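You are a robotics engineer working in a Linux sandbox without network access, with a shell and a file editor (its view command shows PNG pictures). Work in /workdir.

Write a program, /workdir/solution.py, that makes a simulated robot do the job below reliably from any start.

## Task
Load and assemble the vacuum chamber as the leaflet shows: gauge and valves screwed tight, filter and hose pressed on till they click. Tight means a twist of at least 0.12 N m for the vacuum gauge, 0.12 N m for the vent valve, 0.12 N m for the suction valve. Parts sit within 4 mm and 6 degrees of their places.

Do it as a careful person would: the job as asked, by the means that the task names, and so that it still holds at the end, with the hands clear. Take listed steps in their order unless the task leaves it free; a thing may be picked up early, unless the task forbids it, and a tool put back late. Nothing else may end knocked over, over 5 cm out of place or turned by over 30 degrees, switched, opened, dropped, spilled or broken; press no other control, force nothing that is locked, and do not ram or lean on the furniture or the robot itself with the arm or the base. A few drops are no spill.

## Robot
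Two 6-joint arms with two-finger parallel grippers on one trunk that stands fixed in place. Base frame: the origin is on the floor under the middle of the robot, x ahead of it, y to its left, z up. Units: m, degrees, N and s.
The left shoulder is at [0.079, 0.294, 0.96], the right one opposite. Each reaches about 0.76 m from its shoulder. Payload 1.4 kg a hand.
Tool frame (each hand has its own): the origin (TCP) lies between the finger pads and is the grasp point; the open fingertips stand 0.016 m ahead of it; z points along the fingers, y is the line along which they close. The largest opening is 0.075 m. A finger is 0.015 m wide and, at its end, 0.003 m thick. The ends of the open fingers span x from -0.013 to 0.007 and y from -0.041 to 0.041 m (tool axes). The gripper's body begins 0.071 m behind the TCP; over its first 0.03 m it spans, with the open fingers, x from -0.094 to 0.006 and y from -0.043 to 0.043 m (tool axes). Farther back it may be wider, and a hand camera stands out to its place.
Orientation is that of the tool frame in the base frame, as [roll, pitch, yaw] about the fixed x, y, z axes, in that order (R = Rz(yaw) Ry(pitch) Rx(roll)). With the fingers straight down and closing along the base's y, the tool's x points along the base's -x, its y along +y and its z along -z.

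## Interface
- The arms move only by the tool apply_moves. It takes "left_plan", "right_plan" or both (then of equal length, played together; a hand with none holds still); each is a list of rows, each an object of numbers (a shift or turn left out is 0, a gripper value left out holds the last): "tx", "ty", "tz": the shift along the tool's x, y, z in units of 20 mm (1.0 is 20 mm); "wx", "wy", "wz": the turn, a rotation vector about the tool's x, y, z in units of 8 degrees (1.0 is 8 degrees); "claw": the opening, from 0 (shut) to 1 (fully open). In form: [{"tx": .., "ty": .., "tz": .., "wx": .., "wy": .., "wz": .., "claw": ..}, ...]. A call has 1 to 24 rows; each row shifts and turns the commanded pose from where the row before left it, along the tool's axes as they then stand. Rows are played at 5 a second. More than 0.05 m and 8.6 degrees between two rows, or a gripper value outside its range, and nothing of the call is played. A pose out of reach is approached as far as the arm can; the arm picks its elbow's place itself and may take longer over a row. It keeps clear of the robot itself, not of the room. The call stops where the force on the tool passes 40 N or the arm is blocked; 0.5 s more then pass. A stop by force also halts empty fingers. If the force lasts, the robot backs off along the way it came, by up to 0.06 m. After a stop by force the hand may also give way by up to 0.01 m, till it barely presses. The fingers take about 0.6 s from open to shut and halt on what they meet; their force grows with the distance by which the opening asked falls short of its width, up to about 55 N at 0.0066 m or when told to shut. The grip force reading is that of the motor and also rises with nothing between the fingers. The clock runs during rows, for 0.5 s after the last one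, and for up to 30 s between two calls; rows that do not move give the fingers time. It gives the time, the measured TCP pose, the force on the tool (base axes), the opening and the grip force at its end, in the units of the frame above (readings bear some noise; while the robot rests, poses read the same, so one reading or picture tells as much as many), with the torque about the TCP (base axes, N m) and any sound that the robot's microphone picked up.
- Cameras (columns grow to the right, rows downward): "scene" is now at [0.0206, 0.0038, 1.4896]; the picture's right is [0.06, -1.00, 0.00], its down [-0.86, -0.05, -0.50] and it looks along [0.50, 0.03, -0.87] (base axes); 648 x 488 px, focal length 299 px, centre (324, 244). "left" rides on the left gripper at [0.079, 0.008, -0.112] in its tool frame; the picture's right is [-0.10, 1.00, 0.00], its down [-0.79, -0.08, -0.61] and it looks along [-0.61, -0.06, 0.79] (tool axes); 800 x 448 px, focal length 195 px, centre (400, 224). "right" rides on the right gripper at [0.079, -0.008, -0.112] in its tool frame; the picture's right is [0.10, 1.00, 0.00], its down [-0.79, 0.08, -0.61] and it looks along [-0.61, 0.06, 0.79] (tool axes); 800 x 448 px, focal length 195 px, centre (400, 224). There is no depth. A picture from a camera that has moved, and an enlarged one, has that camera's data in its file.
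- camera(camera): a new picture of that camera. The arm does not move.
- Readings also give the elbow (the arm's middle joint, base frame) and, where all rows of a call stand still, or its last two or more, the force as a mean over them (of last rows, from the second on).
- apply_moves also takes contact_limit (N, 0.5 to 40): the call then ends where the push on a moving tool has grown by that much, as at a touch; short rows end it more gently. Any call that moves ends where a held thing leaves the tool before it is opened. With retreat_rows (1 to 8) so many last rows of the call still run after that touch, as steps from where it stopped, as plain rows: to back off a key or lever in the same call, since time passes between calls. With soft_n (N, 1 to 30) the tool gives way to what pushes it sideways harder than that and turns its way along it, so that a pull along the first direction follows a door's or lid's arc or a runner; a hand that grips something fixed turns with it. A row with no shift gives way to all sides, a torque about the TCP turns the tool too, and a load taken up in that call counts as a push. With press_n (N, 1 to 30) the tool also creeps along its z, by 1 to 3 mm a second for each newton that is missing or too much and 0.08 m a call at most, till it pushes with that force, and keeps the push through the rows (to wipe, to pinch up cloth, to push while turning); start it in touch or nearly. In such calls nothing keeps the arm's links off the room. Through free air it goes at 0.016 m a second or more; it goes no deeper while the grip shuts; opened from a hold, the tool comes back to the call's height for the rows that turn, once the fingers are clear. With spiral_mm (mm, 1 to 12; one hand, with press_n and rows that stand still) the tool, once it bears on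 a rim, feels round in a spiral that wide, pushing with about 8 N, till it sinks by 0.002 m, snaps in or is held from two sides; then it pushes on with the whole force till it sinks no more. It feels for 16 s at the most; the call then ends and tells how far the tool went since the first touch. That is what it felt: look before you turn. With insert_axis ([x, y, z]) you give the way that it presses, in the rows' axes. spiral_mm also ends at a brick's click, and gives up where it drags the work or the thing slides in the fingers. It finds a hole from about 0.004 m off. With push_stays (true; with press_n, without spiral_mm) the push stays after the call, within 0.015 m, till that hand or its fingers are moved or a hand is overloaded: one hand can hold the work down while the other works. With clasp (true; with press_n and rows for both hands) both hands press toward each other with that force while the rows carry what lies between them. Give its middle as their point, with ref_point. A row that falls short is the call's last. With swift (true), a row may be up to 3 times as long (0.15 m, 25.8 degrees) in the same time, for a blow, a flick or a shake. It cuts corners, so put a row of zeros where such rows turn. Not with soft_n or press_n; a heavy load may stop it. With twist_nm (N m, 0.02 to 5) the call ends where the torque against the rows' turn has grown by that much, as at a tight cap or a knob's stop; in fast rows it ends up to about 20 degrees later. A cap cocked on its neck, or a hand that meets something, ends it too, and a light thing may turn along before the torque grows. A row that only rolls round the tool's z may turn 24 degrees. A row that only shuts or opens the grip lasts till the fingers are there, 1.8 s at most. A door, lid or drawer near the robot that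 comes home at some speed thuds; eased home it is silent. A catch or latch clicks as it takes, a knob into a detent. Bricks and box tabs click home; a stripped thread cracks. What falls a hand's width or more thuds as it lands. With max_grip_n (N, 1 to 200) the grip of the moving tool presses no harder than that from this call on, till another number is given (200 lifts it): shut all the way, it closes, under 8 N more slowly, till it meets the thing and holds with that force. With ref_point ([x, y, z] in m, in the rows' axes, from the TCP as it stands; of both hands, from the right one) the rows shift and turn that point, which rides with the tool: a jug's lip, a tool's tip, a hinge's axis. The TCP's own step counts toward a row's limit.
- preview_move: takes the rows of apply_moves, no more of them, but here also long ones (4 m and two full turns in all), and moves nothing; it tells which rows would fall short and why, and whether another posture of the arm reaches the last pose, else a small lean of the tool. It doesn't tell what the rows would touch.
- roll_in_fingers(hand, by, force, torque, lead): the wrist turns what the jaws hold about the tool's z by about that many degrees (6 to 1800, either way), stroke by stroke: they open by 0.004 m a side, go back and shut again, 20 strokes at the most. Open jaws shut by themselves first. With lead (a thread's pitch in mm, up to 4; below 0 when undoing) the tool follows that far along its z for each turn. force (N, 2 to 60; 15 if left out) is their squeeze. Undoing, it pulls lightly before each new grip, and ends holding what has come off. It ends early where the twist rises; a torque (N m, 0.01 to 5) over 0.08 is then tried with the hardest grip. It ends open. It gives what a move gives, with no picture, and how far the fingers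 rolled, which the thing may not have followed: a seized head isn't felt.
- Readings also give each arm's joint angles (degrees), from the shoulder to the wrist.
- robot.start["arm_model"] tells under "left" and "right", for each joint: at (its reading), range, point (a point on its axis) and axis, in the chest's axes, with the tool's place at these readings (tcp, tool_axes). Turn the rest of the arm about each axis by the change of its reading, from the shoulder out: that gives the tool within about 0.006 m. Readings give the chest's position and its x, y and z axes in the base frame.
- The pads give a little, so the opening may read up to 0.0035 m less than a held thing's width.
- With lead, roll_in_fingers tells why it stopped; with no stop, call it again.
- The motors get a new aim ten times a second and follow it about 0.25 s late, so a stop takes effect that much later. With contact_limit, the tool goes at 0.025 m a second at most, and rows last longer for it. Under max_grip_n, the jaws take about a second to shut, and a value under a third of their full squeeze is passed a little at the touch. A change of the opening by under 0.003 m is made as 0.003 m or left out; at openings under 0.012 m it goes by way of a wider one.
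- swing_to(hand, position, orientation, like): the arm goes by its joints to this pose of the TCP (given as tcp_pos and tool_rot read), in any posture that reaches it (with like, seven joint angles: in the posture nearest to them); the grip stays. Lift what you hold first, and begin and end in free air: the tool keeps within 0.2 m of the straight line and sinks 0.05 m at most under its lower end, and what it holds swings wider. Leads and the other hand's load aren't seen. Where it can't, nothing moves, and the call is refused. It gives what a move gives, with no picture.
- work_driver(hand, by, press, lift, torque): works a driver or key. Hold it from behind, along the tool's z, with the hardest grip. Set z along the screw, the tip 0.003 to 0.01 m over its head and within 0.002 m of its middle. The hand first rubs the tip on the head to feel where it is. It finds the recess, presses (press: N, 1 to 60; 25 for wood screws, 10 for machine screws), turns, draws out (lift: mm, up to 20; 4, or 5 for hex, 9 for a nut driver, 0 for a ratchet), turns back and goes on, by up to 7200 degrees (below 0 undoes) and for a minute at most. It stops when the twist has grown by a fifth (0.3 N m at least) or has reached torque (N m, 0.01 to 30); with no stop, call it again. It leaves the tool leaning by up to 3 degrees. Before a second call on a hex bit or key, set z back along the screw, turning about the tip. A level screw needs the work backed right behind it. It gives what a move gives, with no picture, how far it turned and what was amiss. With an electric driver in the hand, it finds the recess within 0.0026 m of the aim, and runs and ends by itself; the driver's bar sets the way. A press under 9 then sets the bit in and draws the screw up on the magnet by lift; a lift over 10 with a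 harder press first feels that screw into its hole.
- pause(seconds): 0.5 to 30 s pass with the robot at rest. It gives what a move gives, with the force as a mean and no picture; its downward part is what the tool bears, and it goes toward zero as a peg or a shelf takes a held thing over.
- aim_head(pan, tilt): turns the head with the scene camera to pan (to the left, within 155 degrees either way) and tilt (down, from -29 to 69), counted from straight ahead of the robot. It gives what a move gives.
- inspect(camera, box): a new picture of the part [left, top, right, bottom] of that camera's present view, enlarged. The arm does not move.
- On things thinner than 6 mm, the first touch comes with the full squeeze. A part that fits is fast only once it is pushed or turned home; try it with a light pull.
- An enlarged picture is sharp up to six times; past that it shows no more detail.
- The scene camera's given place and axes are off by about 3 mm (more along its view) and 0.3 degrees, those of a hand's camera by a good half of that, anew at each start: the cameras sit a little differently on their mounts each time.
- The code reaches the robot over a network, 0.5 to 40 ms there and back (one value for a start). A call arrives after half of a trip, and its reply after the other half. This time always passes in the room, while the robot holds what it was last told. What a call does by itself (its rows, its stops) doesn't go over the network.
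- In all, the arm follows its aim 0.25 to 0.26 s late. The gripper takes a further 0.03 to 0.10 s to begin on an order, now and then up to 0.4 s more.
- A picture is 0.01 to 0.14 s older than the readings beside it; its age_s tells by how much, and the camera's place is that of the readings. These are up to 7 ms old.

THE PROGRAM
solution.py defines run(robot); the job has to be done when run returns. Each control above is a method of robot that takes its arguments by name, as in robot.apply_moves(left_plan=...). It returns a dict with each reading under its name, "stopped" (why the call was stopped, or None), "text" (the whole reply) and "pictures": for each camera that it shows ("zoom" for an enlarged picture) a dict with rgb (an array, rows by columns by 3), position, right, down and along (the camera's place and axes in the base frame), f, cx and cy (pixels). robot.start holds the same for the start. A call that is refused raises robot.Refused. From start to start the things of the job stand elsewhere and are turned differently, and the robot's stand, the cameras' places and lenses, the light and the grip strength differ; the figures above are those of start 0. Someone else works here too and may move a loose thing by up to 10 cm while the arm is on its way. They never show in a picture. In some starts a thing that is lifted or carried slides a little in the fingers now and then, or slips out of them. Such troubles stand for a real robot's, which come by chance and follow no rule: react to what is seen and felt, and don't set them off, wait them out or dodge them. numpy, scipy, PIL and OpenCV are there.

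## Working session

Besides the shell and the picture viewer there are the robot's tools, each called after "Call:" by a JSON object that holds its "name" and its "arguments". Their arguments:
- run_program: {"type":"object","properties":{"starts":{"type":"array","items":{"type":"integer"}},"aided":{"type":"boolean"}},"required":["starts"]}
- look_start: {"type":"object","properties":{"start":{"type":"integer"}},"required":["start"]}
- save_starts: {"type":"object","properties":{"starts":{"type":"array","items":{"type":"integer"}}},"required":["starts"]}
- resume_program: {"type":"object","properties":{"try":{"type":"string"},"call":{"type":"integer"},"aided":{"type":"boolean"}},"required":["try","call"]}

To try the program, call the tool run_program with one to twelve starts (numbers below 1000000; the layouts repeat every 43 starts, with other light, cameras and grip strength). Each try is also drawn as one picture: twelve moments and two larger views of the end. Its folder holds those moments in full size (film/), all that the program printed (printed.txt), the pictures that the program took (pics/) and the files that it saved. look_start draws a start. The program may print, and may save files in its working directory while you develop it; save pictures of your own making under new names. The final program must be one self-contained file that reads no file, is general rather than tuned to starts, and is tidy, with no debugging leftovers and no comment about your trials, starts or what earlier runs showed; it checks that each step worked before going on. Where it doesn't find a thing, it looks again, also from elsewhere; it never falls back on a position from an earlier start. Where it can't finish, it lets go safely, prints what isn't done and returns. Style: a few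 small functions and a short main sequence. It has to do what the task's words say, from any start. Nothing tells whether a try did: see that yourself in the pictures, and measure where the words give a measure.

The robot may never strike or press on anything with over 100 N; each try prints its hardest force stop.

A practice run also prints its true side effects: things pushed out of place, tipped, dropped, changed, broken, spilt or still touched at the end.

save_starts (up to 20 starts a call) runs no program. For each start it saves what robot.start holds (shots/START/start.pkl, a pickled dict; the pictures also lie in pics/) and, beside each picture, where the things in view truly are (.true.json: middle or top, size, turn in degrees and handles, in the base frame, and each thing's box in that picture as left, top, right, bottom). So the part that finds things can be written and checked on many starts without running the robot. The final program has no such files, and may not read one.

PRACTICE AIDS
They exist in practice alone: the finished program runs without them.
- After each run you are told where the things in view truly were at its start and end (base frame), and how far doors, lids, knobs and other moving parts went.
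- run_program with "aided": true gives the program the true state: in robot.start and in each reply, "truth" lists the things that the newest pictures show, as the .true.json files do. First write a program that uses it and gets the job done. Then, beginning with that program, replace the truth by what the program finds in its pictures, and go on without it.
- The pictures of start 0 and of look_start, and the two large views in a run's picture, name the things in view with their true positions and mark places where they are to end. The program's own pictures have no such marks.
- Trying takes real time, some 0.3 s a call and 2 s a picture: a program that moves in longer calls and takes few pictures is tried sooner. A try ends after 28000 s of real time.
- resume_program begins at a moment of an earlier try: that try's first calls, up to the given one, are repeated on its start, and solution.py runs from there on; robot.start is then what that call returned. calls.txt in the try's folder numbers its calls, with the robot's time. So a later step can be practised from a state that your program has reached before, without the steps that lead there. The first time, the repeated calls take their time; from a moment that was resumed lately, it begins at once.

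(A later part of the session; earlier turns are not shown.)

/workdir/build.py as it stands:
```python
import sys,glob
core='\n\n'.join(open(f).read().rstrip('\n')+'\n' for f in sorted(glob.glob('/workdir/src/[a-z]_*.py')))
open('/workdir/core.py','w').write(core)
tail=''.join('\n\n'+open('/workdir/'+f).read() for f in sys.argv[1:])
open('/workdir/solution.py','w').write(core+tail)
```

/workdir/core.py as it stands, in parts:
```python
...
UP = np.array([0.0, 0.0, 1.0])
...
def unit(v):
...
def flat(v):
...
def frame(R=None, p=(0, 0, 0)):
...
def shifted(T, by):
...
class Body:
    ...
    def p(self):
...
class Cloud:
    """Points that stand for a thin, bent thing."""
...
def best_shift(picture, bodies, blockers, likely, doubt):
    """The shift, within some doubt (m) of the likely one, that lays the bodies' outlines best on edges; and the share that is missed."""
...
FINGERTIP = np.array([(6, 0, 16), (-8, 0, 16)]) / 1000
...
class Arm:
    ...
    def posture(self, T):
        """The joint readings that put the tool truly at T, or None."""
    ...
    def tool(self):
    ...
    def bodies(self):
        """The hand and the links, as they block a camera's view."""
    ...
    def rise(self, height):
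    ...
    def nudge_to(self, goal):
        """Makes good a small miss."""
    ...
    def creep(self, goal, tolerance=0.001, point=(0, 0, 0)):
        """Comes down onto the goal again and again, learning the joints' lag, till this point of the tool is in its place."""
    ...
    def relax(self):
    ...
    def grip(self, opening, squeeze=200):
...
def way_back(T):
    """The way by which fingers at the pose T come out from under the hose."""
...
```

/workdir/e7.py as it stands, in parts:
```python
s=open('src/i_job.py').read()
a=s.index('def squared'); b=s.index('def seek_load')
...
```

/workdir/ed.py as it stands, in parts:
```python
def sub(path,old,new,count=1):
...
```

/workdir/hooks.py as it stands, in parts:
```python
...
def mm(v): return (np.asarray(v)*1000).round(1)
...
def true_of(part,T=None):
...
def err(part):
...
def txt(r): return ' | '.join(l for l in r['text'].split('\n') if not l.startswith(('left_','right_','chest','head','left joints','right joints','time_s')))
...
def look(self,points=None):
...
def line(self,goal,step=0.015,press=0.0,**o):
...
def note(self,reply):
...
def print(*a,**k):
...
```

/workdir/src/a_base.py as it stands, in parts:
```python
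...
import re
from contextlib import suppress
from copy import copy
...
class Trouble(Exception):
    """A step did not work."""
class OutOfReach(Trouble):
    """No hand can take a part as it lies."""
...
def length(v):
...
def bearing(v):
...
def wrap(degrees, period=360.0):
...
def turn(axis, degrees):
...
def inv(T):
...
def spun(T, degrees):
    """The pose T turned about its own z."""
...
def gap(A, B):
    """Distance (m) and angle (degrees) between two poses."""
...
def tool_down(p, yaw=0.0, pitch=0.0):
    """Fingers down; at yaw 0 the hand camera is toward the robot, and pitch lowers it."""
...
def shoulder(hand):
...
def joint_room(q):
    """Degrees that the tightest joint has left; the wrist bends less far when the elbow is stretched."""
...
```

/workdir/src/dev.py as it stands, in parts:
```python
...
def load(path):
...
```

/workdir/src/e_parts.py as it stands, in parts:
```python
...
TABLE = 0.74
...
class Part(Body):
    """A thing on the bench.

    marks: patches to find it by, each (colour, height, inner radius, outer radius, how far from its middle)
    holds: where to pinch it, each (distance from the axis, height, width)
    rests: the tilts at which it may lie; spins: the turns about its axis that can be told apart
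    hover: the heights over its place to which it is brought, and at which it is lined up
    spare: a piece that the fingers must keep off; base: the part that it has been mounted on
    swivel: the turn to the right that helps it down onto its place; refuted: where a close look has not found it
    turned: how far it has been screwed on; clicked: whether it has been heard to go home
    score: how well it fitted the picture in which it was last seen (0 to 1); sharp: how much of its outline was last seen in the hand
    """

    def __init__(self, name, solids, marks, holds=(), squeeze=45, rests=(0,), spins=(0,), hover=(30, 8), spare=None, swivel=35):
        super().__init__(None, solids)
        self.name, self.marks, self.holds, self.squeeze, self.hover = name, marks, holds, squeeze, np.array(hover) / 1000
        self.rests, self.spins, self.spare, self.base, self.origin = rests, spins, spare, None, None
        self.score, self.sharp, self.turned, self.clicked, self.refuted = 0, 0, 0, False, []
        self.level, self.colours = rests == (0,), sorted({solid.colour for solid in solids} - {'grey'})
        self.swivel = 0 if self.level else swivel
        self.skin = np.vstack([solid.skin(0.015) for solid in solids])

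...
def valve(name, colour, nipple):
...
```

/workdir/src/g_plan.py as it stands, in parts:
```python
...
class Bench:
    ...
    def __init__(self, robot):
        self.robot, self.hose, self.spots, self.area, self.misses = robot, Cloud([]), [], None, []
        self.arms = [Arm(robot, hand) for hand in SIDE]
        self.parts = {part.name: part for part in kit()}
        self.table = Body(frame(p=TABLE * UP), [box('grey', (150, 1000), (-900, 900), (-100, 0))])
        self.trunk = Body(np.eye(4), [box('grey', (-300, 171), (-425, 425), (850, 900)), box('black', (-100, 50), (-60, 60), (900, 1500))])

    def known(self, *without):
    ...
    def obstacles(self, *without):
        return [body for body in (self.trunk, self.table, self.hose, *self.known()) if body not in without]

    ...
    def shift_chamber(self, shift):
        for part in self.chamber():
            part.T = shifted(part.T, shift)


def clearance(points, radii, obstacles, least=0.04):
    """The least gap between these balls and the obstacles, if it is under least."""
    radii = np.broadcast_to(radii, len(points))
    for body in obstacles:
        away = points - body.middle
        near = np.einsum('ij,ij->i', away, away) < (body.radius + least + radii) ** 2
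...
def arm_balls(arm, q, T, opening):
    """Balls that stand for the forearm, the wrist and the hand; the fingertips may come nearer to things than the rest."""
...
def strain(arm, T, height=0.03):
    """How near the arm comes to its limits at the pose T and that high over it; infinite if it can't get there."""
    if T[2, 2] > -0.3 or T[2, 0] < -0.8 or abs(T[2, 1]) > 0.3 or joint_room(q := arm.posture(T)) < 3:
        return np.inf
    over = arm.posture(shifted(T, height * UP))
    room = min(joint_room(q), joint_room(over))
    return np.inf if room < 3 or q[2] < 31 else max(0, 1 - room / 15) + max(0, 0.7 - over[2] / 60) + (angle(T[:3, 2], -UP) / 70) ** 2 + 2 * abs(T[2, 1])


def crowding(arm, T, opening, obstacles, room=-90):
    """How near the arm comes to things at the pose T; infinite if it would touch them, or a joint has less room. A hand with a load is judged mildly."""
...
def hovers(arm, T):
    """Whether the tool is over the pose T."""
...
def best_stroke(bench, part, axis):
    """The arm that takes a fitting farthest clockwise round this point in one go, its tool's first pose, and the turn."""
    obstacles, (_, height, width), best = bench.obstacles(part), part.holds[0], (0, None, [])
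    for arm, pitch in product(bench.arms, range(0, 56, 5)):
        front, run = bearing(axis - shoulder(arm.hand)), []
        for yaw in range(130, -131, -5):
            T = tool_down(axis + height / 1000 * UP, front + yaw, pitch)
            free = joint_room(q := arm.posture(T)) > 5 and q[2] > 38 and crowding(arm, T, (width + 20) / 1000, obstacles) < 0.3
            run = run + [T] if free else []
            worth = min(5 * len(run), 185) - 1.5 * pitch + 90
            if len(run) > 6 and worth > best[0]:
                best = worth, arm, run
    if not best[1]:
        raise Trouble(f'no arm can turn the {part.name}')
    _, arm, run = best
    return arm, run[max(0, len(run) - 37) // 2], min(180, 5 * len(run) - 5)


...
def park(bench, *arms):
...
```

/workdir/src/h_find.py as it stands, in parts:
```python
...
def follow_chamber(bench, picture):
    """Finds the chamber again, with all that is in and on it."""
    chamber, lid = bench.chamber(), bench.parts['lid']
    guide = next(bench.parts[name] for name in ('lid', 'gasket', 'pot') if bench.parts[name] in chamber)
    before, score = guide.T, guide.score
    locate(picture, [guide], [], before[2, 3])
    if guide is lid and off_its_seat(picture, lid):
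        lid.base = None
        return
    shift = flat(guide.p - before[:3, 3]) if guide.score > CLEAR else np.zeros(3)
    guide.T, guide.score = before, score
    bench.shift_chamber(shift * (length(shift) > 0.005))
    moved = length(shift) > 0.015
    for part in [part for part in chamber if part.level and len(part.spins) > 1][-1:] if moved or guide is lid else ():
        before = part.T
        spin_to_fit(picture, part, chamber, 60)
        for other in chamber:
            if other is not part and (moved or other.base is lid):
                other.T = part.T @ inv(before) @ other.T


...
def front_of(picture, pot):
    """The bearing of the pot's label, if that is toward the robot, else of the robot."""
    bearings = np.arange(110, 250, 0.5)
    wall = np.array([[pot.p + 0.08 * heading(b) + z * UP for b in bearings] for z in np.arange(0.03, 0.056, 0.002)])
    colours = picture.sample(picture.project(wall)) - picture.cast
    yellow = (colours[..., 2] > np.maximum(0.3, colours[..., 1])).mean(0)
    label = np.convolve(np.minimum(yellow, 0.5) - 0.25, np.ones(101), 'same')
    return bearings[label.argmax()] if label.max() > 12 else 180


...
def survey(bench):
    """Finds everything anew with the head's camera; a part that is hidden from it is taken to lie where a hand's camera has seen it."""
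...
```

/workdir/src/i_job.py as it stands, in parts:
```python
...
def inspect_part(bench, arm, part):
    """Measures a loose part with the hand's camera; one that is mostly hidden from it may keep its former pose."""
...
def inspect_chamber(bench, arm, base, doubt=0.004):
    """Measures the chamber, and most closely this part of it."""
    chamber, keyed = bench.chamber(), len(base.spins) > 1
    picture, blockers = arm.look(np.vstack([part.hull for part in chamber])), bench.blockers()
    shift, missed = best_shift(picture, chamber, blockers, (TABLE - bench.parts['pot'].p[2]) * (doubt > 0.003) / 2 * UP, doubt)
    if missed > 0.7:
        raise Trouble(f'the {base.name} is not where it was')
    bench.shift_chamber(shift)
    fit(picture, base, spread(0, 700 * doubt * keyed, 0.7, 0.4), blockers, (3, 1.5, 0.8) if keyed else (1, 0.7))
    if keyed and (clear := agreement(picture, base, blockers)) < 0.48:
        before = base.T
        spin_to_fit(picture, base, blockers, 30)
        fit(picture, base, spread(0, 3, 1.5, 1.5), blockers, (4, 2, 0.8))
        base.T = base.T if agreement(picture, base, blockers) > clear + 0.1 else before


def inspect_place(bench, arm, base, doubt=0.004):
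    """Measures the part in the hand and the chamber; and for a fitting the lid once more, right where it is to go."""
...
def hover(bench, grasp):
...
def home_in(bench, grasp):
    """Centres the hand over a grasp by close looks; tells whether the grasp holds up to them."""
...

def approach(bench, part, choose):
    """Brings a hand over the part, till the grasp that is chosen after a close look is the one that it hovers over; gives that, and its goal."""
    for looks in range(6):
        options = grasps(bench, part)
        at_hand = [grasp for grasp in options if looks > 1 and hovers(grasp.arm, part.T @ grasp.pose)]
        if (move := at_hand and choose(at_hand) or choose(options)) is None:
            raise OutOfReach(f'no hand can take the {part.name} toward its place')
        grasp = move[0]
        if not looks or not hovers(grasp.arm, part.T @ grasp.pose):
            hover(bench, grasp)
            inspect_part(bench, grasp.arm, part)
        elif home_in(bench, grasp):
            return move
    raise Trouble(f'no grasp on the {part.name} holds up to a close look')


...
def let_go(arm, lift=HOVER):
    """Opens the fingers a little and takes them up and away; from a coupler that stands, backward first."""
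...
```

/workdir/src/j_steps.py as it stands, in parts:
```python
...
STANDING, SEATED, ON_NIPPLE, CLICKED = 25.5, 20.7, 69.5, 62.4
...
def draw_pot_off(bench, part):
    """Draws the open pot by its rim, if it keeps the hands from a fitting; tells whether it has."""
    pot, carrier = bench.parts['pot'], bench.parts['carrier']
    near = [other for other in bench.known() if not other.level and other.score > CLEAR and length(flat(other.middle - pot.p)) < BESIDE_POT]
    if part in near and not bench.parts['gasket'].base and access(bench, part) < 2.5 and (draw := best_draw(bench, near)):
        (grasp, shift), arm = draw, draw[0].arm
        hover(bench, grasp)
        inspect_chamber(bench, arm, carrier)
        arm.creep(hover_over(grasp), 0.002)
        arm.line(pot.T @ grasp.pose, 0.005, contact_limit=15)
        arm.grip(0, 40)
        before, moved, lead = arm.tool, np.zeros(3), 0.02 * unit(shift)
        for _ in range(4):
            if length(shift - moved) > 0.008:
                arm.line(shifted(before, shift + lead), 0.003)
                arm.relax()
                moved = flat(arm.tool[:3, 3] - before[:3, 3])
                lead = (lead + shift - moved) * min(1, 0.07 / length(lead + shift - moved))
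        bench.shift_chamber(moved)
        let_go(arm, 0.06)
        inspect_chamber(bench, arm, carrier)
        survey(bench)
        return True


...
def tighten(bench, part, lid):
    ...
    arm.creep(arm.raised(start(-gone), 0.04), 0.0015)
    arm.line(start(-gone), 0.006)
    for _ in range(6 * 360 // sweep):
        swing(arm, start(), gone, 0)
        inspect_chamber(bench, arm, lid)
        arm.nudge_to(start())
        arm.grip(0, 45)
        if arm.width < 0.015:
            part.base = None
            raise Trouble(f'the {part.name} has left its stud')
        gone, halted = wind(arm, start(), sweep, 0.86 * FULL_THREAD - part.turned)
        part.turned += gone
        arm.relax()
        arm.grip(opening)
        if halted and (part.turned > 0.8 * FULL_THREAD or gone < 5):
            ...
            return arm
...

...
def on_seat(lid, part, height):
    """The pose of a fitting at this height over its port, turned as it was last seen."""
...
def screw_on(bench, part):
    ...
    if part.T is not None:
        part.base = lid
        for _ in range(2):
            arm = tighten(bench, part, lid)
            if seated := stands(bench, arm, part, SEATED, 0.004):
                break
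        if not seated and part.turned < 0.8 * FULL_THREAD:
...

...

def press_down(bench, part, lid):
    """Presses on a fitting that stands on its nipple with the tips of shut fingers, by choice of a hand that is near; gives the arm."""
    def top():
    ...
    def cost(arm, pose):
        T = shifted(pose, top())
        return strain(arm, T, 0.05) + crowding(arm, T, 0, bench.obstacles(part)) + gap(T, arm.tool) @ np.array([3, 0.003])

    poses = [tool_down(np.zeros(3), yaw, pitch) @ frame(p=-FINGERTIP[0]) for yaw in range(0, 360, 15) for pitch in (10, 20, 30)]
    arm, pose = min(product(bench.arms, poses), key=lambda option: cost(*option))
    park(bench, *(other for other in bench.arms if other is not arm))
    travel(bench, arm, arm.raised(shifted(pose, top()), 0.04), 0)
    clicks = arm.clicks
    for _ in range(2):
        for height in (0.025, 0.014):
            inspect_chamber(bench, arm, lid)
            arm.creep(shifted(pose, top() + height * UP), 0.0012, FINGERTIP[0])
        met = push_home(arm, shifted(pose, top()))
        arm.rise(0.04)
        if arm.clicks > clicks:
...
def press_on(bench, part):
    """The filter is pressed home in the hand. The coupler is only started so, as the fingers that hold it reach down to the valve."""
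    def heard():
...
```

Call:
{"name": "resume_program", "arguments": {"try": "040_start14", "call": 762, "aided": true}}

```text
start 14: the program ran to its end; ended at 1492 s after 41 calls; force stops 0; side effects: vc suction is still touched; vc coupler is still touched; vc hose is still touched; picture: runs/041_start14/film.png
truly, at the start (base frame, m): chamber pot middle [0.375, 0.115, 0.782], turned -90.0 degrees; cup carrier middle [0.28, 0.3, 0.774], turned 2.0 degrees; silicone cup middle [0.245, 0.094, 0.769], turned 50.0 degrees; silicone cup middle [0.227, 0.003, 0.769], turned -128.0 degrees; rim gasket middle [0.474, 0.361, 0.747], turned -83.0 degrees; chamber lid middle [0.26, -0.177, 0.76], turned -71.0 degrees; vacuum gauge middle [0.503, 0.084, 0.764], turned 143.0 degrees; vent valve middle [0.343, -0.03, 0.75], turned 97.0 degrees; suction valve middle [0.446, -0.181, 0.75], turned 109.0 degrees; air filter middle [0.509, -0.261, 0.749], turned -45.0 degrees; hose coupler middle [0.529, 0.189, 0.751], turned -135.0 degrees; vacuum hose middle [0.599, 0.379, 0.756]; fittings holder middle [0.51, -0.104, 0.752], turned -91.0 degrees
truly, at the end (base frame, m): chamber pot middle [0.375, 0.115, 0.782], turned -90.0 degrees; cup carrier middle [0.377, 0.115, 0.78], turned -91.0 degrees; silicone cup middle [0.378, 0.156, 0.779], turned 29.0 degrees; silicone cup middle [0.377, 0.073, 0.779], turned -49.0 degrees; rim gasket middle [0.376, 0.116, 0.821], turned -25.0 degrees; chamber lid middle [0.377, 0.116, 0.842], turned -95.0 degrees; vacuum gauge middle [0.433, 0.111, 0.867], turned -175.0 degrees; vent valve middle [0.343, 0.07, 0.87], turned -85.0 degrees; suction valve middle [0.355, 0.166, 0.87], turned 65.0 degrees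; air filter middle [0.345, 0.07, 0.902], turned -112.0 degrees; hose coupler middle [0.354, 0.167, 0.902], turned 73.0 degrees; vacuum hose middle [0.42, 0.316, 0.798]; twine middle [0.1, -0.84, 0.935], turned -90.0 degrees; fittings holder middle [0.51, -0.104, 0.752], turned -91.0 degrees; leaflet middle [0.697, 0.002, 0.873], turned -95.0 degrees; glue bottle middle [-0.1, -0.82, 0.987], turned -80.0 degrees
start (array([352., 167., 903.]), 1, 84.0) [376. 116. 842.] w 0.0207 clicks 1 F [-1.3, 0.6, -1.2] [-0.04, 0.0, 0.03] [351.7 169.3 899.7]
press 0 None (array([352., 167., 903.]), 1, 84.0) [376. 116. 842.] w 0.0207 clicks 1 F [-0.4, 1.5, 2.3] [0.09, 0.0, -0.06] [351.6 168.9 899.2]
press 7 None (array([353., 167., 903.]), 1, 84.0) [376. 116. 842.] w 0.0207 clicks 1 F [-2.0, 0.0, 10.9] [0.02, -0.06, -0.04] [351.3 169.2 896.3]
press 11 None (array([352., 167., 903.]), 1, 84.0) [376. 116. 842.] w 0.0207 clicks 1 F [3.5, 0.9, 13.4] [-0.03, -0.04, -0.03] [350.9 169.7 895.8]
press 15 None (array([352., 167., 903.]), 1, 84.0) [376. 116. 842.] w 0.0207 clicks 1 F [1.1, 0.4, 20.9] [-0.05, -0.19, 0.01] [350.8 169.5 894.5]
press 19 None (array([352., 167., 902.]), 1, 84.0) [376. 116. 842.] w 0.0207 clicks 1 F [4.3, -0.2, 23.4] [-0.09, -0.08, -0.05] [349.7 169.6 893.4]
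press 22 None (array([353., 167., 903.]), 2, 84.0) [376. 116. 842.] w 0.0207 clicks 1 F [1.4, 0.6, 28.5] [-0.1, -0.2, 0.05] [349.4 169.6 892.9]
relaxed (array([353., 167., 903.]), 2, 84.0) [376. 116. 842.] w 0.0207 clicks 1 F [-4.0, -0.4, 1.3] [-0.07, 0.0, 0.06] [351.8 168.7 899.1]
opened (array([352., 166., 903.]), 1, 69.0) [376. 116. 842.] w 0.0249 clicks 1 F [-1.9, 0.4, 0.5] [-0.08, -0.02, 0.02] [352.6 168.8 897.8]
raised (array([353., 167., 906.]), 2, 70.0) [376. 116. 842.] w 0.0249 clicks 1 F [-3.3, 0.2, -0.7] [-0.05, -0.04, 0.04] [353.3 168.9 902.3]
gripped (array([354., 167., 906.]), 2, 72.0) [377. 116. 842.] w 0.0207 clicks 1 F [0.4, 0.8, 0.8] [-0.05, -0.04, -0.01] [353.2 168.8 902.2]
press 0 None (array([354., 167., 903.]), 2, 73.0) [377. 116. 842.] w 0.0207 clicks 1 F [1.9, 2.7, -0.1] [0.06, 0.01, -0.04] [352.9 168.6 899.1]
press 7 None (array([354., 167., 903.]), 2, 73.0) [377. 116. 842.] w 0.0207 clicks 1 F [3.9, 1.1, 7.7] [-0.02, -0.02, 0.01] [352.2 169.6 896.5]
press 11 None (array([354., 167., 903.]), 2, 73.0) [377. 116. 842.] w 0.0207 clicks 1 F [0.1, -0.7, 14.2] [0.02, -0.06, -0.03] [352.2 169.6 895.4]
press 15 None (array([354., 167., 903.]), 2, 73.0) [377. 116. 842.] w 0.0207 clicks 1 F [5.1, 1.6, 17.9] [-0.04, -0.02, 0.0] [351.8 169.6 894.5]
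press 19 None (array([354., 167., 903.]), 2, 73.0) [377. 116. 842.] w 0.0207 clicks 1 F [3.0, 0.9, 23.4] [0.03, -0.13, 0.0] [352.1 170.3 893.6]
press 22 None (array([354., 167., 902.]), 2, 73.0) [377. 116. 842.] w 0.0207 clicks 1 F [5.5, 0.9, 25.8] [-0.09, -0.09, -0.01] [349.8 170.1 892.3]
```

```bash
cd /workdir && cat > x9.py <<'E'
RESUME=('040_start14',762); CAP=5000
def tz(tag):
    a=B.arms[0]; a.look(a.load.hull if a.load else B.parts['coupler'].hull); t=true_of(B.parts['coupler'])
    cv2.imwrite('t%d.jpg'%R.n,np.uint8(PICS[-1].rgb)[...,::-1])
    print(tag,t and (mm(t['centre']),t['tilt'],t['yaw']),'w',a.width,'clicks',a.clicks,'F',a.reply['left_wrist_force'],mm(a.tool[:3,3]))
def resumed(bench,tag):
    arm,lid=bench.arms[0],bench.parts['lid']; part=arm.load; c=arm.clicks
    for back in (0.005,0.003):
        arm.relax(); arm.grip(arm.width+0.004)
        arm.nudge_to(arm.tool@frame(p=-back*UP)); tz('backed')
        arm.grip(0,45); home=arm.tool
        for press in (0,7,15,19,22):
            s=arm.line(home,0.003,press); print(press,s,arm.clicks,arm.reply['left_wrist_force'],arm.width)
            if s or arm.clicks>c: tz('end'); return
        tz('pushed')
    arm.relax(); arm.grip(arm.width+0.004)
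    for k in range(3): arm.line(shifted(arm.tool,0.006*way_back(arm.tool)),0.003); tz('out')
E
python build.py hooks.py x9.py
```

```text
(no output)
```

Call:
{"name": "resume_program", "arguments": {"try": "040_start14", "call": 762, "aided": true}}

```text
start 14: the program ran to its end; ended at 1498 s after 33 calls; force stops 0; side effects: none; picture: runs/042_start14/film.png
truly, at the start (base frame, m): chamber pot middle [0.375, 0.115, 0.782], turned -90.0 degrees; cup carrier middle [0.28, 0.3, 0.774], turned 2.0 degrees; silicone cup middle [0.245, 0.094, 0.769], turned 50.0 degrees; silicone cup middle [0.227, 0.003, 0.769], turned -128.0 degrees; rim gasket middle [0.474, 0.361, 0.747], turned -83.0 degrees; chamber lid middle [0.26, -0.177, 0.76], turned -71.0 degrees; vacuum gauge middle [0.503, 0.084, 0.764], turned 143.0 degrees; vent valve middle [0.343, -0.03, 0.75], turned 97.0 degrees; suction valve middle [0.446, -0.181, 0.75], turned 109.0 degrees; air filter middle [0.509, -0.261, 0.749], turned -45.0 degrees; hose coupler middle [0.529, 0.189, 0.751], turned -135.0 degrees; vacuum hose middle [0.599, 0.379, 0.756]; fittings holder middle [0.51, -0.104, 0.752], turned -91.0 degrees
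truly, at the end (base frame, m): chamber pot middle [0.375, 0.115, 0.782], turned -90.0 degrees; cup carrier middle [0.377, 0.115, 0.78], turned -91.0 degrees; silicone cup middle [0.378, 0.156, 0.779], turned 29.0 degrees; silicone cup middle [0.377, 0.073, 0.779], turned -49.0 degrees; rim gasket middle [0.376, 0.116, 0.821], turned -25.0 degrees; chamber lid middle [0.376, 0.116, 0.842], turned -95.0 degrees; vacuum gauge middle [0.432, 0.112, 0.867], turned -174.0 degrees; vent valve middle [0.343, 0.07, 0.87], turned -85.0 degrees; suction valve middle [0.354, 0.166, 0.87], turned 66.0 degrees; air filter middle [0.344, 0.07, 0.902], turned -111.0 degrees; hose coupler middle [0.236, 0.144, 0.751], turned 13.0 degrees; vacuum hose middle [0.458, 0.325, 0.752]; twine middle [0.1, -0.84, 0.935], turned -90.0 degrees; fittings holder middle [0.51, -0.104, 0.752], turned -91.0 degrees; leaflet middle [0.697, 0.002, 0.873], turned -95.0 degrees; vacuum pump middle [0.72, 0.342, 0.809], turned -74.0 degrees
backed (array([351., 166., 905.]), 7, 62.0) w 0.0249 clicks 1 F [-2.2, -1.4, -0.7] [353.2 173.  900.7]
0 None 1 [2.1, 0.9, -1.9] 0.021
7 None 1 [-1.8, -1.0, 8.7] 0.021
15 None 1 [1.5, -0.4, 17.2] 0.021
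19 None 1 [4.1, -1.7, 20.9] 0.021
22 None 1 [4.9, -0.3, 24.0] 0.021
pushed (array([352., 167., 902.]), 2, 64.0) w 0.021 clicks 1 F [4.9, -0.3, 24.0] [351.5 174.4 893.4]
backed (array([348., 168., 909.]), 18, 52.0) w 0.0249 clicks 1 F [0.2, 0.6, -0.5] [351.9 176.  899.8]
0 None 1 [0.7, 0.1, -0.2] 0.0204
7 None 1 [0.7, -1.3, 7.2] 0.0204
15 None 1 [0.4, -3.3, 17.1] 0.0204
19 None 1 [4.7, 0.0, 20.8] 0.0204
22 None 1 [4.1, -2.2, 24.6] 0.0204
pushed (array([352., 168., 912.]), 3, 49.0) w 0.0204 clicks 1 F [4.1, -2.2, 24.6] [351.1 177.2 893.7]
out (array([236., 144., 751.]), 90, 13.0) w 0.0243 clicks 1 F [-2.2, -1.3, 0.7] [356.1 182.9 901.3]
out (array([236., 144., 751.]), 90, 13.0) w 0.0243 clicks 1 F [-1.6, -2.3, 0.9] [360.1 187.5 906. ]
out (array([236., 144., 751.]), 90, 13.0) w 0.0243 clicks 1 F [-2.3, -1.5, -0.3] [363.8 191.9 910.3]
```

```bash
cd /workdir && cat > x9.py <<'E'
RESUME=('040_start14',762); CAP=5000
def tz(tag):
    a=B.arms[0]; a.look(a.load.hull if a.load else B.parts['coupler'].hull); t=true_of(B.parts['coupler'])
    print(tag,t and (mm(t['centre']),t['tilt'],t['yaw']),'w',a.width,'clicks',a.clicks,'F',a.reply['left_wrist_force'],mm(a.tool[:3,3]),a.q.round(1))
def resumed(bench,tag):
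    arm,lid=bench.arms[0],bench.parts['lid']; part=arm.load; c=arm.clicks
    for press in (15,22,30):
        arm.note(R.apply_moves(left_plan=[{}]*12,press_n=press,insert_axis=(-arm.tool[2,:3]).tolist(),push_stays=True)); print(txt(arm.reply)); tz('press_n %d'%press)
        if arm.clicks>c: return
E
python build.py hooks.py x9.py
```

```text
(no output)
```

Call:
{"name": "resume_program", "arguments": {"try": "040_start14", "call": 762, "aided": true}}

```text
start 14: the program ran to its end; ended at 1483 s after 8 calls; force stops 0; side effects: vc suction is still touched; vc coupler is still touched; picture: runs/043_start14/film.png
truly, at the start (base frame, m): chamber pot middle [0.375, 0.115, 0.782], turned -90.0 degrees; cup carrier middle [0.28, 0.3, 0.774], turned 2.0 degrees; silicone cup middle [0.245, 0.094, 0.769], turned 50.0 degrees; silicone cup middle [0.227, 0.003, 0.769], turned -128.0 degrees; rim gasket middle [0.474, 0.361, 0.747], turned -83.0 degrees; chamber lid middle [0.26, -0.177, 0.76], turned -71.0 degrees; vacuum gauge middle [0.503, 0.084, 0.764], turned 143.0 degrees; vent valve middle [0.343, -0.03, 0.75], turned 97.0 degrees; suction valve middle [0.446, -0.181, 0.75], turned 109.0 degrees; air filter middle [0.509, -0.261, 0.749], turned -45.0 degrees; hose coupler middle [0.529, 0.189, 0.751], turned -135.0 degrees; vacuum hose middle [0.599, 0.379, 0.756]; fittings holder middle [0.51, -0.104, 0.752], turned -91.0 degrees
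truly, at the end (base frame, m): chamber pot middle [0.375, 0.115, 0.782], turned -90.0 degrees; cup carrier middle [0.377, 0.114, 0.78], turned -91.0 degrees; silicone cup middle [0.379, 0.156, 0.779], turned 28.0 degrees; silicone cup middle [0.377, 0.072, 0.779], turned -49.0 degrees; rim gasket middle [0.376, 0.115, 0.821], turned -25.0 degrees; chamber lid middle [0.377, 0.116, 0.842], turned -95.0 degrees; vacuum gauge middle [0.432, 0.111, 0.867], turned -174.0 degrees; vent valve middle [0.343, 0.07, 0.87], turned -85.0 degrees; suction valve middle [0.354, 0.166, 0.87], turned 66.0 degrees; air filter middle [0.345, 0.07, 0.902], turned -111.0 degrees; hose coupler middle [0.354, 0.168, 0.903], turned 86.0 degrees; vacuum hose middle [0.41, 0.301, 0.798]; twine middle [0.1, -0.84, 0.935], turned -90.0 degrees; fittings holder middle [0.51, -0.104, 0.752], turned -91.0 degrees; leaflet middle [0.697, 0.002, 0.873], turned -95.0 degrees; glue bottle middle [-0.1, -0.82, 0.987], turned -80.0 degrees

press_n 15 (array([353., 168., 903.]), 5, 87.0) w 0.0207 clicks 1 F [-5.4, 7.6, 12.0] [351.8 169.  896.5] [  7.6  38.6 109.7  64.4 150.7 -58.8]

press_n 22 (array([353., 168., 903.]), 7, 87.0) w 0.021 clicks 1 F [-9.3, 9.7, 21.1] [351.5 169.2 895. ] [  8.2  41.  109.9  65.3 154.1 -56.4]

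press_n 30 (array([354., 168., 903.]), 7, 86.0) w 0.021 clicks 1 F [-14.9, 10.8, 29.9] [351.9 169.3 893.9] [  8.5  43.4 109.9  66.7 157.3 -53.8]
```

```bash
cd /workdir && cp -r src old/src12 && cat > x9.py <<'E'
RESUME=('040_start14',762); CAP=5000
def resumed(bench,tag):
    arm,lid=bench.arms[0],bench.parts['lid']; part=arm.load; c=arm.clicks
    arm.relax(); arm.grip(arm.width+0.004)
    arm.line(shifted(arm.tool,0.036*unit(flat(way_back(arm.tool)))-0.003*UP),0.018)
    print(txt(arm.reply)); arm.look(part.hull); t=true_of(part); print(t and (mm(t['centre']),t['tilt'],t['yaw']),arm.q.round(),mm(arm.tool[:3,3]))
    arm.rise(0.06); print(txt(arm.reply))
E
python build.py hooks.py x9.py; grep -n "class Cloud" -A22 src/c_shapes.py; grep -n "def best_shift" -A22 src/d_fit.py; cat case.py; grep -n "TROUBLE in inspect_chamber\|< best_draw\|< inspect_chamber .* carrier" runs/040_start5/out.txt | cut -c1-200 | tail -14
```

```text
171:class Cloud:
172-    """Points that stand for a thin, bent thing."""
173-    middle, radius = np.zeros(3), np.inf
174-
175-    def __init__(self, points):
176-        self.points = np.reshape(points, (-1, 3))
177-        self.tree = KDTree(self.points)
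178-
179-    def spaced(self, middle, nearest, farthest):
180-        """Some of the points, 15 mm apart, that are so far from middle; the nearest first."""
181-        chosen = []
182-        for point in sorted(self.points, key=lambda point: length(point - middle)):
183-            if nearest < length(point - middle) < farthest and all(length(point - other) > 0.015 for other in chosen):
184-                chosen.append(self.points[self.tree.query_ball_point(point, 0.007)].mean(0))
185-        return chosen
186-
187-    def course(self, point):
188-        """The way that the thing runs at this point."""
189-        near = self.points[self.tree.query_ball_point(point, 0.018)]
190-        return np.linalg.svd(near - near.mean(0))[2][0]
191-
192-    def distance(self, points):
193-        distances = points[:, 2] - self.points[:, 2].max(initial=0)
144:def best_shift(picture, bodies, blockers, likely, doubt):
145-    """The shift, within some doubt (m) of the likely one, that lays the bodies' outlines best on edges; and the share that is missed."""
146-    shifts = np.mgrid[-9:9.1:0.75, -9:9.1:0.75, -7.5:7.6:1.5].reshape(3, -1).T / 1000 @ align(UP, picture.camera.p - bodies[0].middle).T
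147-    score, total = np.zeros(len(shifts)), 0
148-    for body in bodies:
149-        outline = Outline(picture.reduced(body.middle, 3000), body, blockers)
150-        if len(outline.local):
151-            steps = np.rint(np.float32(shifts + likely) @ np.float32(outline.slopes().T)).astype(np.int32)
152-            reach, weight = np.abs(steps).max(), outline.weight * outline.spacing / 0.005
153-            clear = ndimage.gaussian_filter1d(crests(outline.response(reach + 1)), 1.2) * 3
154-            score, total = score + clear[np.arange(len(clear)), steps + reach] @ weight, total + weight.sum()
155-    best = np.argmax(score / (total + 60) - (shifts ** 2).sum(1) / (8 * doubt) ** 2)
156-    return likely + shifts[best], (total - score[best]) / (total + 30)
157-
158-
159-def fit(picture, body, doubt, blockers, reaches, seen=None):
160-    """Moves a body till its outline lies on edges, sought within each reach (mm) in turn; or moves the camera, by the bodies that are seen."""
161-    moved = np.zeros(6)
162-    for millimetres in reaches:
163-        outlines = [Outline(picture.reduced(b.middle, 6500 / millimetres), b, [*blockers, *(seen or [])]) for b in seen or [body]]
164-        for _ in range(4):
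165-            H, g = np.eye(6), -moved
166-            for o in (o for o in outlines if len(o.local)):
"""replays saved look calls offline"""
import sys,io,pickle,glob; sys.path.insert(0,'/workdir/src')
import core,dev; from core import *
G=vars(core)
class L(pickle.Unpickler):
    def persistent_load(s,n): return G.get(n)
TRUE={'pot':'chamber pot','carrier':'cup carrier','first cup':'silicone cup','second cup':'silicone cup','gasket':'rim gasket','lid':'chamber lid','gauge':'vacuum gauge','filter':'air filter','coupler':'hose coupler','holder':'fittings holder'}
def load(f):
    name,blob,taken,truth=pickle.load(open(f,'rb')); B,a,k,_=L(io.BytesIO(blob)).load()
    pics=[Picture(cv2.imdecode(p,1),f_,c,Body(T)) for p,f_,c,T in taken]; it=iter(pics*3)
    Arm.look=lambda s,points=None: next(it)
    return name,B,a,k,pics,truth
def err(p,truth):
    t=min([t for t in truth if t['name']==TRUE.get(p.name,p.name)],key=lambda t:length(t['centre']-p.middle)); return ((p.middle-t['centre'])*1000).round(1)
def overlay(pic,B,parts): return dev.draw(pic,[Outline(pic,b,B.blockers()) for b in parts],gain=min(2.5,110/np.median(pic.rgb)))
62:[101 263s]   < inspect_chamber right carrier ('f0101_base_carrier.jpg [0.44, 0.76, 0.38]', '[-3.5  4.1 -0.7] tilt 0/0', 'yaw -89.9/90.0', 'rel [-42.3   1.1  20.7]')
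65:[105 271s]   < inspect_chamber right carrier ('f0105_base_carrier.jpg [0.44, 0.63, 0.38]', '[-4.3  4.5 -1.1] tilt 0/0', 'yaw -89.6/90.0', 'rel [-42.    0.6  20.2]')
68:[110 277s]  < inspect_chamber right carrier ('f0110_base_carrier.jpg [0.47, 0.69, 0.41]', '[-3.   4.6  1.5] tilt 0/0', 'yaw -88.6/90.0', None)
83:[121 282s] < best_draw ('right [ 354. -126.  826.] pitch -10 yaw 135', array([-20. , -34.6,   0. ]))
84:[124 323s] < inspect_chamber right carrier ('f0124_base_carrier.jpg [0.55, 0.64, 0.79, 0.43]', '[-2.6  2.5  0. ] tilt 0/0', 'yaw -88.8/90.0', None)
86:[136 347s]  TROUBLE in inspect_chamber the carrier is not where it was
87:[136 347s] < inspect_chamber right carrier ('f0136_base_carrier.jpg [0.1, 0.15, 0.05, 0.12]', '[ 5.4 -6.8  0. ] tilt 0/0', 'yaw -88.8/98.0', None)
138:[217 541s]    TROUBLE in inspect_chamber the pot is not where it was
165:[257 636s]    TROUBLE in inspect_chamber the pot is not where it was
189:[291 724s]    TROUBLE in inspect_chamber the pot is not where it was
213:[326 814s]    TROUBLE in inspect_chamber the pot is not where it was
237:[363 908s]    TROUBLE in inspect_chamber the pot is not where it was
261:[398 996s]    TROUBLE in inspect_chamber the pot is not where it was
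285:[430 1077s]    TROUBLE in inspect_chamber the pot is not where it was
```

Call:
{"name": "resume_program", "arguments": {"try": "040_start14", "call": 762, "aided": true}}

```text
start 14: the program ran to its end; ended at 1478 s after 7 calls; force stops 0; side effects: none; picture: runs/044_start14/film.png
truly, at the start (base frame, m): chamber pot middle [0.375, 0.115, 0.782], turned -90.0 degrees; cup carrier middle [0.28, 0.3, 0.774], turned 2.0 degrees; silicone cup middle [0.245, 0.094, 0.769], turned 50.0 degrees; silicone cup middle [0.227, 0.003, 0.769], turned -128.0 degrees; rim gasket middle [0.474, 0.361, 0.747], turned -83.0 degrees; chamber lid middle [0.26, -0.177, 0.76], turned -71.0 degrees; vacuum gauge middle [0.503, 0.084, 0.764], turned 143.0 degrees; vent valve middle [0.343, -0.03, 0.75], turned 97.0 degrees; suction valve middle [0.446, -0.181, 0.75], turned 109.0 degrees; air filter middle [0.509, -0.261, 0.749], turned -45.0 degrees; hose coupler middle [0.529, 0.189, 0.751], turned -135.0 degrees; vacuum hose middle [0.599, 0.379, 0.756]; fittings holder middle [0.51, -0.104, 0.752], turned -91.0 degrees
truly, at the end (base frame, m): chamber pot middle [0.375, 0.115, 0.782], turned -90.0 degrees; cup carrier middle [0.377, 0.115, 0.78], turned -91.0 degrees; silicone cup middle [0.379, 0.156, 0.779], turned 29.0 degrees; silicone cup middle [0.377, 0.073, 0.779], turned -49.0 degrees; rim gasket middle [0.376, 0.116, 0.821], turned -25.0 degrees; chamber lid middle [0.376, 0.116, 0.842], turned -95.0 degrees; vacuum gauge middle [0.432, 0.112, 0.867], turned -174.0 degrees; vent valve middle [0.343, 0.07, 0.87], turned -85.0 degrees; suction valve middle [0.354, 0.166, 0.87], turned 66.0 degrees; air filter middle [0.344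, 0.07, 0.902], turned -111.0 degrees; hose coupler middle [0.275, 0.189, 0.751], turned 11.0 degrees; vacuum hose middle [0.485, 0.352, 0.752]; twine middle [0.1, -0.84, 0.935], turned -90.0 degrees; fittings holder middle [0.51, -0.104, 0.752], turned -91.0 degrees; glue bottle middle [-0.1, -0.82, 0.987], turned -80.0 degrees; leaflet middle [0.697, 0.002, 0.873], turned -95.0 degrees
heard: thud
(array([275., 189., 751.]), 90, 11.0) [ 12.  40. 103.  73. 144. -52.] [360.3 204.2 898. ]
```

```bash
cd /workdir && cat > /tmp/e1.py <<'E'
from ed import sub
sub('src/g_plan.py', """        self.robot, self.hose, self.spots, self.area, self.misses = robot, Cloud([]), [], None, []
""", """        self.robot, self.hose, self.spots, self.area, self.misses, self.waiting = robot, Cloud([]), [], None, [], []
""")
sub('src/g_plan.py', "(self.trunk, self.table, self.hose, *self.known())", "(self.trunk, self.table, self.hose, *self.waiting, *self.known())")
sub('src/g_plan.py', """            part.T = shifted(part.T, shift)

""", """            part.T = shifted(part.T, shift)

    def turn_chamber(self, spin):
        middle = frame(p=self.parts['pot'].p)
        for part in self.chamber():
            part.T = spun(middle, spin) @ inv(middle) @ part.T

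""")
sub('src/g_plan.py', "np.inf if room < 3 or q[2] < 31 else", "np.inf if room < 3 or not 31 < q[2] < 187 - 0.3 * max(90, q[4]) else")
sub('src/g_plan.py', """        front, run = bearing(axis - shoulder(arm.hand)), []
        for yaw in range(130, -131, -5):
            T = tool_down(axis + height / 1000 * UP, front + yaw, pitch)
            free = joint_room(q := arm.posture(T)) > 5 and q[2] > 38 and crowding(arm, T, (width + 20) / 1000, obstacles) < 0.3
            run = run + [T] if free else []
            worth = min(5 * len(run), 185) - 1.5 * pitch + 90
            if len(run) > 6 and worth > best[0]:
                best = worth, arm, run
""", """        front, runs = bearing(axis - shoulder(arm.hand)), {38: [], 46: [], 54: []}
        for yaw in range(130, -131, -5):
            T = tool_down(axis + height / 1000 * UP, front + yaw, pitch)
            free = joint_room(q := arm.posture(T)) > 5 and crowding(arm, T, (width + 20) / 1000, obstacles) < 0.3
            for bend in runs:
                run = runs[bend] = runs[bend] + [T] if free and q[2] > bend else []
                worth = min(5 * len(run), 185) - 1.5 * pitch + 2 * bend
                if len(run) > 6 and worth > best[0]:
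                    best = worth, arm, run
""")
sub('src/g_plan.py', '''"""The arm that takes a fitting farthest clockwise round this point in one go, its tool's first pose, and the turn."""''',
 '''"""The arm that takes a fitting farthest clockwise round this point in one go, with its elbow well bent; its tool's first pose, and the turn."""''')
sub('src/h_find.py', "moved = length(shift) > 0.015", "moved = length(shift) > (0.009 if guide is lid else 0.015)")
sub('src/h_find.py', '''"""The bearing of the pot's label, if that is toward the robot, else of the robot."""''', '''"""The bearing of the pot's label, if that is toward the robot, else of the side that has been taken for its front."""''')
sub('src/h_find.py', "if label.max() > 12 else 180", "if label.max() > 12 else bearing(pot.T[:3, 0]) - 90")
sub('src/i_job.py', """    chamber, keyed = bench.chamber(), len(base.spins) > 1
    picture, blockers = arm.look(np.vstack([part.hull for part in chamber])), bench.blockers()
    shift, missed = best_shift(picture, chamber, blockers, (TABLE - bench.parts['pot'].p[2]) * (doubt > 0.003) / 2 * UP, doubt)
    if missed > 0.7:
        raise Trouble(f'the {base.name} is not where it was')
""", """    def if_turned(spin):
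        bench.turn_chamber(spin)
        shift, missed = best_shift(picture, chamber, blockers, (TABLE - bench.parts['pot'].p[2]) * (doubt > 0.003) / 2 * UP, doubt)
        bench.turn_chamber(-spin)
        return missed + 0.05 * bool(spin), spin, shift

    chamber, keyed = bench.chamber(), len(base.spins) > 1
    picture, blockers = arm.look(np.vstack([part.hull for part in chamber])), bench.blockers()
    missed, spin, shift = if_turned(0)
    if missed > 0.62 and not bench.parts['lid'].base:
        missed, spin, shift = min(map(if_turned, range(-12, 13, 3)), key=lambda guess: guess[0])
    if missed > 0.7 + 0.05 * bool(spin):
        raise Trouble(f'the {base.name} is not where it was')
    bench.turn_chamber(spin)
""")
sub('src/i_job.py', """        if not looks or not hovers(grasp.arm, part.T @ grasp.pose):
            hover(bench, grasp)
            inspect_part(bench, grasp.arm, part)
        elif home_in(bench, grasp):
            return move
""", """        with noting_miss(bench, grasp):
            if not looks or not hovers(grasp.arm, part.T @ grasp.pose):
                hover(bench, grasp)
                inspect_part(bench, grasp.arm, part)
            elif home_in(bench, grasp):
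                return move
""")
sub('src/i_job.py', """def approach(bench, part, choose):""", '''@contextmanager
def noting_miss(bench, grasp):
    """Has a grasp count as one that missed, if there is trouble with it."""
    bench.misses.append(grasp.part.T @ grasp.pose)
    yield
    bench.misses.pop()


def approach(bench, part, choose):''')
sub('src/a_base.py', 'import suppress', 'import contextmanager, suppress')
sub('src/j_steps.py', """        let_go(arm, 0.06)
        inspect_chamber(bench, arm, carrier)
        survey(bench)
""", """        let_go(arm, 0.06)
        with suppress(Trouble):
            inspect_chamber(bench, arm, carrier)
        survey(bench)
""")
sub('src/j_steps.py', '''def press_down(bench, part, lid):
    """Presses on a fitting that stands on its nipple with the tips of shut fingers, by choice of a hand that is near; gives the arm."""''',
'''def press_down(bench, part, lid, arms):
    """Presses on a fitting that stands on its nipple with the tips of shut fingers, by choice of the nearer of these hands; gives the arm."""''')
sub('src/j_steps.py', """        T = shifted(pose, top())
        return strain(arm, T, 0.05) + crowding(arm, T, 0, bench.obstacles(part)) + gap(T, arm.tool) @ np.array([3, 0.003])

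    poses = [tool_down(np.zeros(3), yaw, pitch) @ frame(p=-FINGERTIP[0]) for yaw in range(0, 360, 15) for pitch in (10, 20, 30)]
    arm, pose = min(product(bench.arms, poses), key=lambda option: cost(*option))
    park(bench, *(other for other in bench.arms if other is not arm))
""", """        T = shifted(pose, top())
        if (effort := strain(arm, T, 0.05) + crowding(arm, T, 0, bench.obstacles(part))) < np.inf:
            free = min(clearance(*arm_balls(arm, arm.posture(U), U, 0), bench.waiting, 0.03) for U in (shifted(T, h * UP) for h in (0.012, 0.05)))
            effort += np.inf if free < 0.014 else 150 * (0.03 - free)
        return effort + gap(T, arm.tool) @ np.array([3, 0.003]) + (pose[2, 0] > 0)

    pitches = (10, 20, 30, -20, -30, -40) if bench.waiting else (10, 20, 30)
    poses = [tool_down(np.zeros(3), yaw, pitch) @ frame(p=-FINGERTIP[int(pitch < 0)]) for yaw in range(0, 360, 15) for pitch in pitches]
    arm, pose = min(product(arms, poses), key=lambda option: cost(*option))
    if cost(arm, pose) == np.inf:
        raise OutOfReach(f'no hand can press on the {part.name}')
    for other in set(arms) - {arm}:
        park(bench, other)
""")
sub('src/j_steps.py', "arm.creep(shifted(pose, top() + height * UP), 0.0012, FINGERTIP[0])", "arm.creep(shifted(pose, top() + height * UP), 0.0012, inv(pose)[:3, 3])")
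sub('src/j_steps.py', """            part.base = None
            raise Trouble(f'the {part.name} has left its nipple')
    raise Trouble(f'the {part.name} does not click home')

""", '''            part.base, part.topples = None, True
            raise Trouble(f'the {part.name} has left its nipple')
    raise Trouble(f'the {part.name} does not click home')


def press_while_held(bench, holder, lid):
    """Keeps a fitting on its nipple between loose fingers, while the other hand presses it home if it can."""
    holder.grip(holder.width + 0.004)
    bench.waiting = holder.bodies()
    try:
        with suppress(OutOfReach):
            park(bench, press_down(bench, holder.load, lid, [arm for arm in bench.arms if arm is not holder]))
    finally:
        bench.waiting = []

''')
sub('src/j_steps.py', """            part.base = lid
            let_go(arm, 0.06)
        if not part.clicked and heard() == before:
            arm = press_down(bench, part, lid)
""", """            part.base, hose_behind = lid, (bench.hose.points - part.p).sum(0) @ flat(arm.tool[:3, 2]) < 0
            if heard() == before and (part.topples or part.spare and hose_behind):
                press_while_held(bench, arm, lid)
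            let_go(arm, 0.06)
        if not part.clicked and heard() == before:
            arm = press_down(bench, part, lid, bench.arms)
""")
sub('src/j_steps.py', '''The coupler is only started so, as the fingers that hold it reach down to the valve."""''', '''The coupler is only started so, as the fingers that hold it reach down to the valve;
    a hose that runs off behind the hand would pull it over if it were let go."""''')
sub('src/e_parts.py', "self.score, self.sharp, self.turned, self.clicked, self.refuted = 0, 0, 0, False, []", "self.score, self.sharp, self.turned, self.clicked, self.topples, self.refuted = 0, 0, 0, False, False, []")
sub('src/e_parts.py', "clicked: whether it has been heard to go home", "clicked: whether it has been heard to go home; topples: whether it has come off its nipple")
E
PYTHONPATH=. python /tmp/e1.py; cat > x9.py <<'E'
RESUME=('040_start14',762); CAP=5000
def resumed(bench,tag):
    arm,lid=bench.arms[0],bench.parts['lid']; part=arm.load
    inspect_place(bench,arm,lid); part.base=lid
    print('behind',(bench.hose.points - part.p).sum(0) @ flat(arm.tool[:3, 2]))
    try: press_while_held(bench,arm,lid)
    finally: print([a.clicks for a in bench.arms])
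    let_go(arm,0.06); part.T=on_seat(lid,part,CLICKED); inspect_chamber(bench,arm,lid); park(bench)
E
python build.py hooks.py x9.py; cat > /tmp/t1.py <<'E'
import sys; sys.path.insert(0,'/workdir')
from case import *
cv2.setNumThreads(1)
def fix(B):
    B.waiting=[]
if sys.argv[1]=='a':
    name,B,a,k,pics,truth=load('runs/040_start14/case_0764_inspect_chamber.pkl'); fix(B); h=B.arms[0]; part=h.load; lid=B.parts['lid']
    B.waiting=h.bodies()
    def tr(b,arm,T,o=None): print(arm.hand,T[:3,3].round(3),'pitch',np.degrees(np.arctan2(-T[2,0],-T[2,2])).round(),'yaw',wrap(bearing(T[:3,1])-90),arm.posture(T).round(),clearance(*arm_balls(arm,arm.posture(T),T,0),B.waiting)); sys.exit()
    core.travel=tr; press_down(B,part,lid,[B.arms[1]])
else:
  for f in sorted(glob.glob('runs/040_start5/case_*_inspect_chamber.pkl'))[-9:-4]:
    name,B,a,k,pics,truth=load(f); fix(B); y=bearing(B.parts['carrier'].T[:3,0])
    try: inspect_chamber(*a,**k); r='ok'
    except Trouble as e: r=e
    print(f[-30:],r,round(y),round(bearing(B.parts['carrier'].T[:3,0])),[t['yaw'] for t in truth if 'carrier' in t['name']],err(B.parts['pot'],truth))
E
(timeout 60 python /tmp/t1.py a & timeout 60 python /tmp/t1.py b; wait)
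```

```text
right [0.352 0.158 0.974] pitch -40.0 yaw -60.0 [ 45.  47.  54.  61.  51. 109.] 0.03337412205347101
/case_0291_inspect_chamber.pkl ok -89 -80 [98.0] [-7.  -3.   5.8]
/case_0320_inspect_chamber.pkl ok -89 -80 [98.0] [-6.3 -4.1  4.7]
/case_0326_inspect_chamber.pkl ok -89 -80 [98.0] [-6.4 -3.5  5.5]
/case_0356_inspect_chamber.pkl ok -89 -89 [98.0] [-6.3 -3.8  3.6]
/case_0363_inspect_chamber.pkl ok -89 -80 [98.0] [-8.  -3.7  5.8]
```

Call:
{"name": "resume_program", "arguments": {"try": "040_start14", "call": 762, "aided": true}}

```text
start 14: the program ran to its end; ended at 1550 s after 46 calls; force stops 0; side effects: none; picture: runs/045_start14/film.png
truly, at the start (base frame, m): chamber pot middle [0.375, 0.115, 0.782], turned -90.0 degrees; cup carrier middle [0.28, 0.3, 0.774], turned 2.0 degrees; silicone cup middle [0.245, 0.094, 0.769], turned 50.0 degrees; silicone cup middle [0.227, 0.003, 0.769], turned -128.0 degrees; rim gasket middle [0.474, 0.361, 0.747], turned -83.0 degrees; chamber lid middle [0.26, -0.177, 0.76], turned -71.0 degrees; vacuum gauge middle [0.503, 0.084, 0.764], turned 143.0 degrees; vent valve middle [0.343, -0.03, 0.75], turned 97.0 degrees; suction valve middle [0.446, -0.181, 0.75], turned 109.0 degrees; air filter middle [0.509, -0.261, 0.749], turned -45.0 degrees; hose coupler middle [0.529, 0.189, 0.751], turned -135.0 degrees; vacuum hose middle [0.599, 0.379, 0.756]; fittings holder middle [0.51, -0.104, 0.752], turned -91.0 degrees
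truly, at the end (base frame, m): chamber pot middle [0.375, 0.115, 0.782], turned -90.0 degrees; cup carrier middle [0.377, 0.115, 0.78], turned -91.0 degrees; silicone cup middle [0.379, 0.156, 0.779], turned 29.0 degrees; silicone cup middle [0.377, 0.072, 0.779], turned -49.0 degrees; rim gasket middle [0.376, 0.115, 0.821], turned -25.0 degrees; chamber lid middle [0.376, 0.116, 0.842], turned -95.0 degrees; vacuum gauge middle [0.432, 0.112, 0.867], turned -174.0 degrees; vent valve middle [0.343, 0.07, 0.87], turned -85.0 degrees; suction valve middle [0.354, 0.166, 0.87], turned 66.0 degrees; air filter middle [0.344, 0.07, 0.902], turned -111.0 degrees; hose coupler middle [0.352, 0.167, 0.902], turned 67.0 degrees; twine middle [0.1, -0.84, 0.935], turned -90.0 degrees; vacuum hose middle [0.423, 0.321, 0.799]; glue bottle middle [-0.1, -0.82, 0.987], turned -80.0 degrees; tape measure middle [0.12, -0.97, 0.933], turned -70.0 degrees
behind -399.44039096617155
[1, 1]
```

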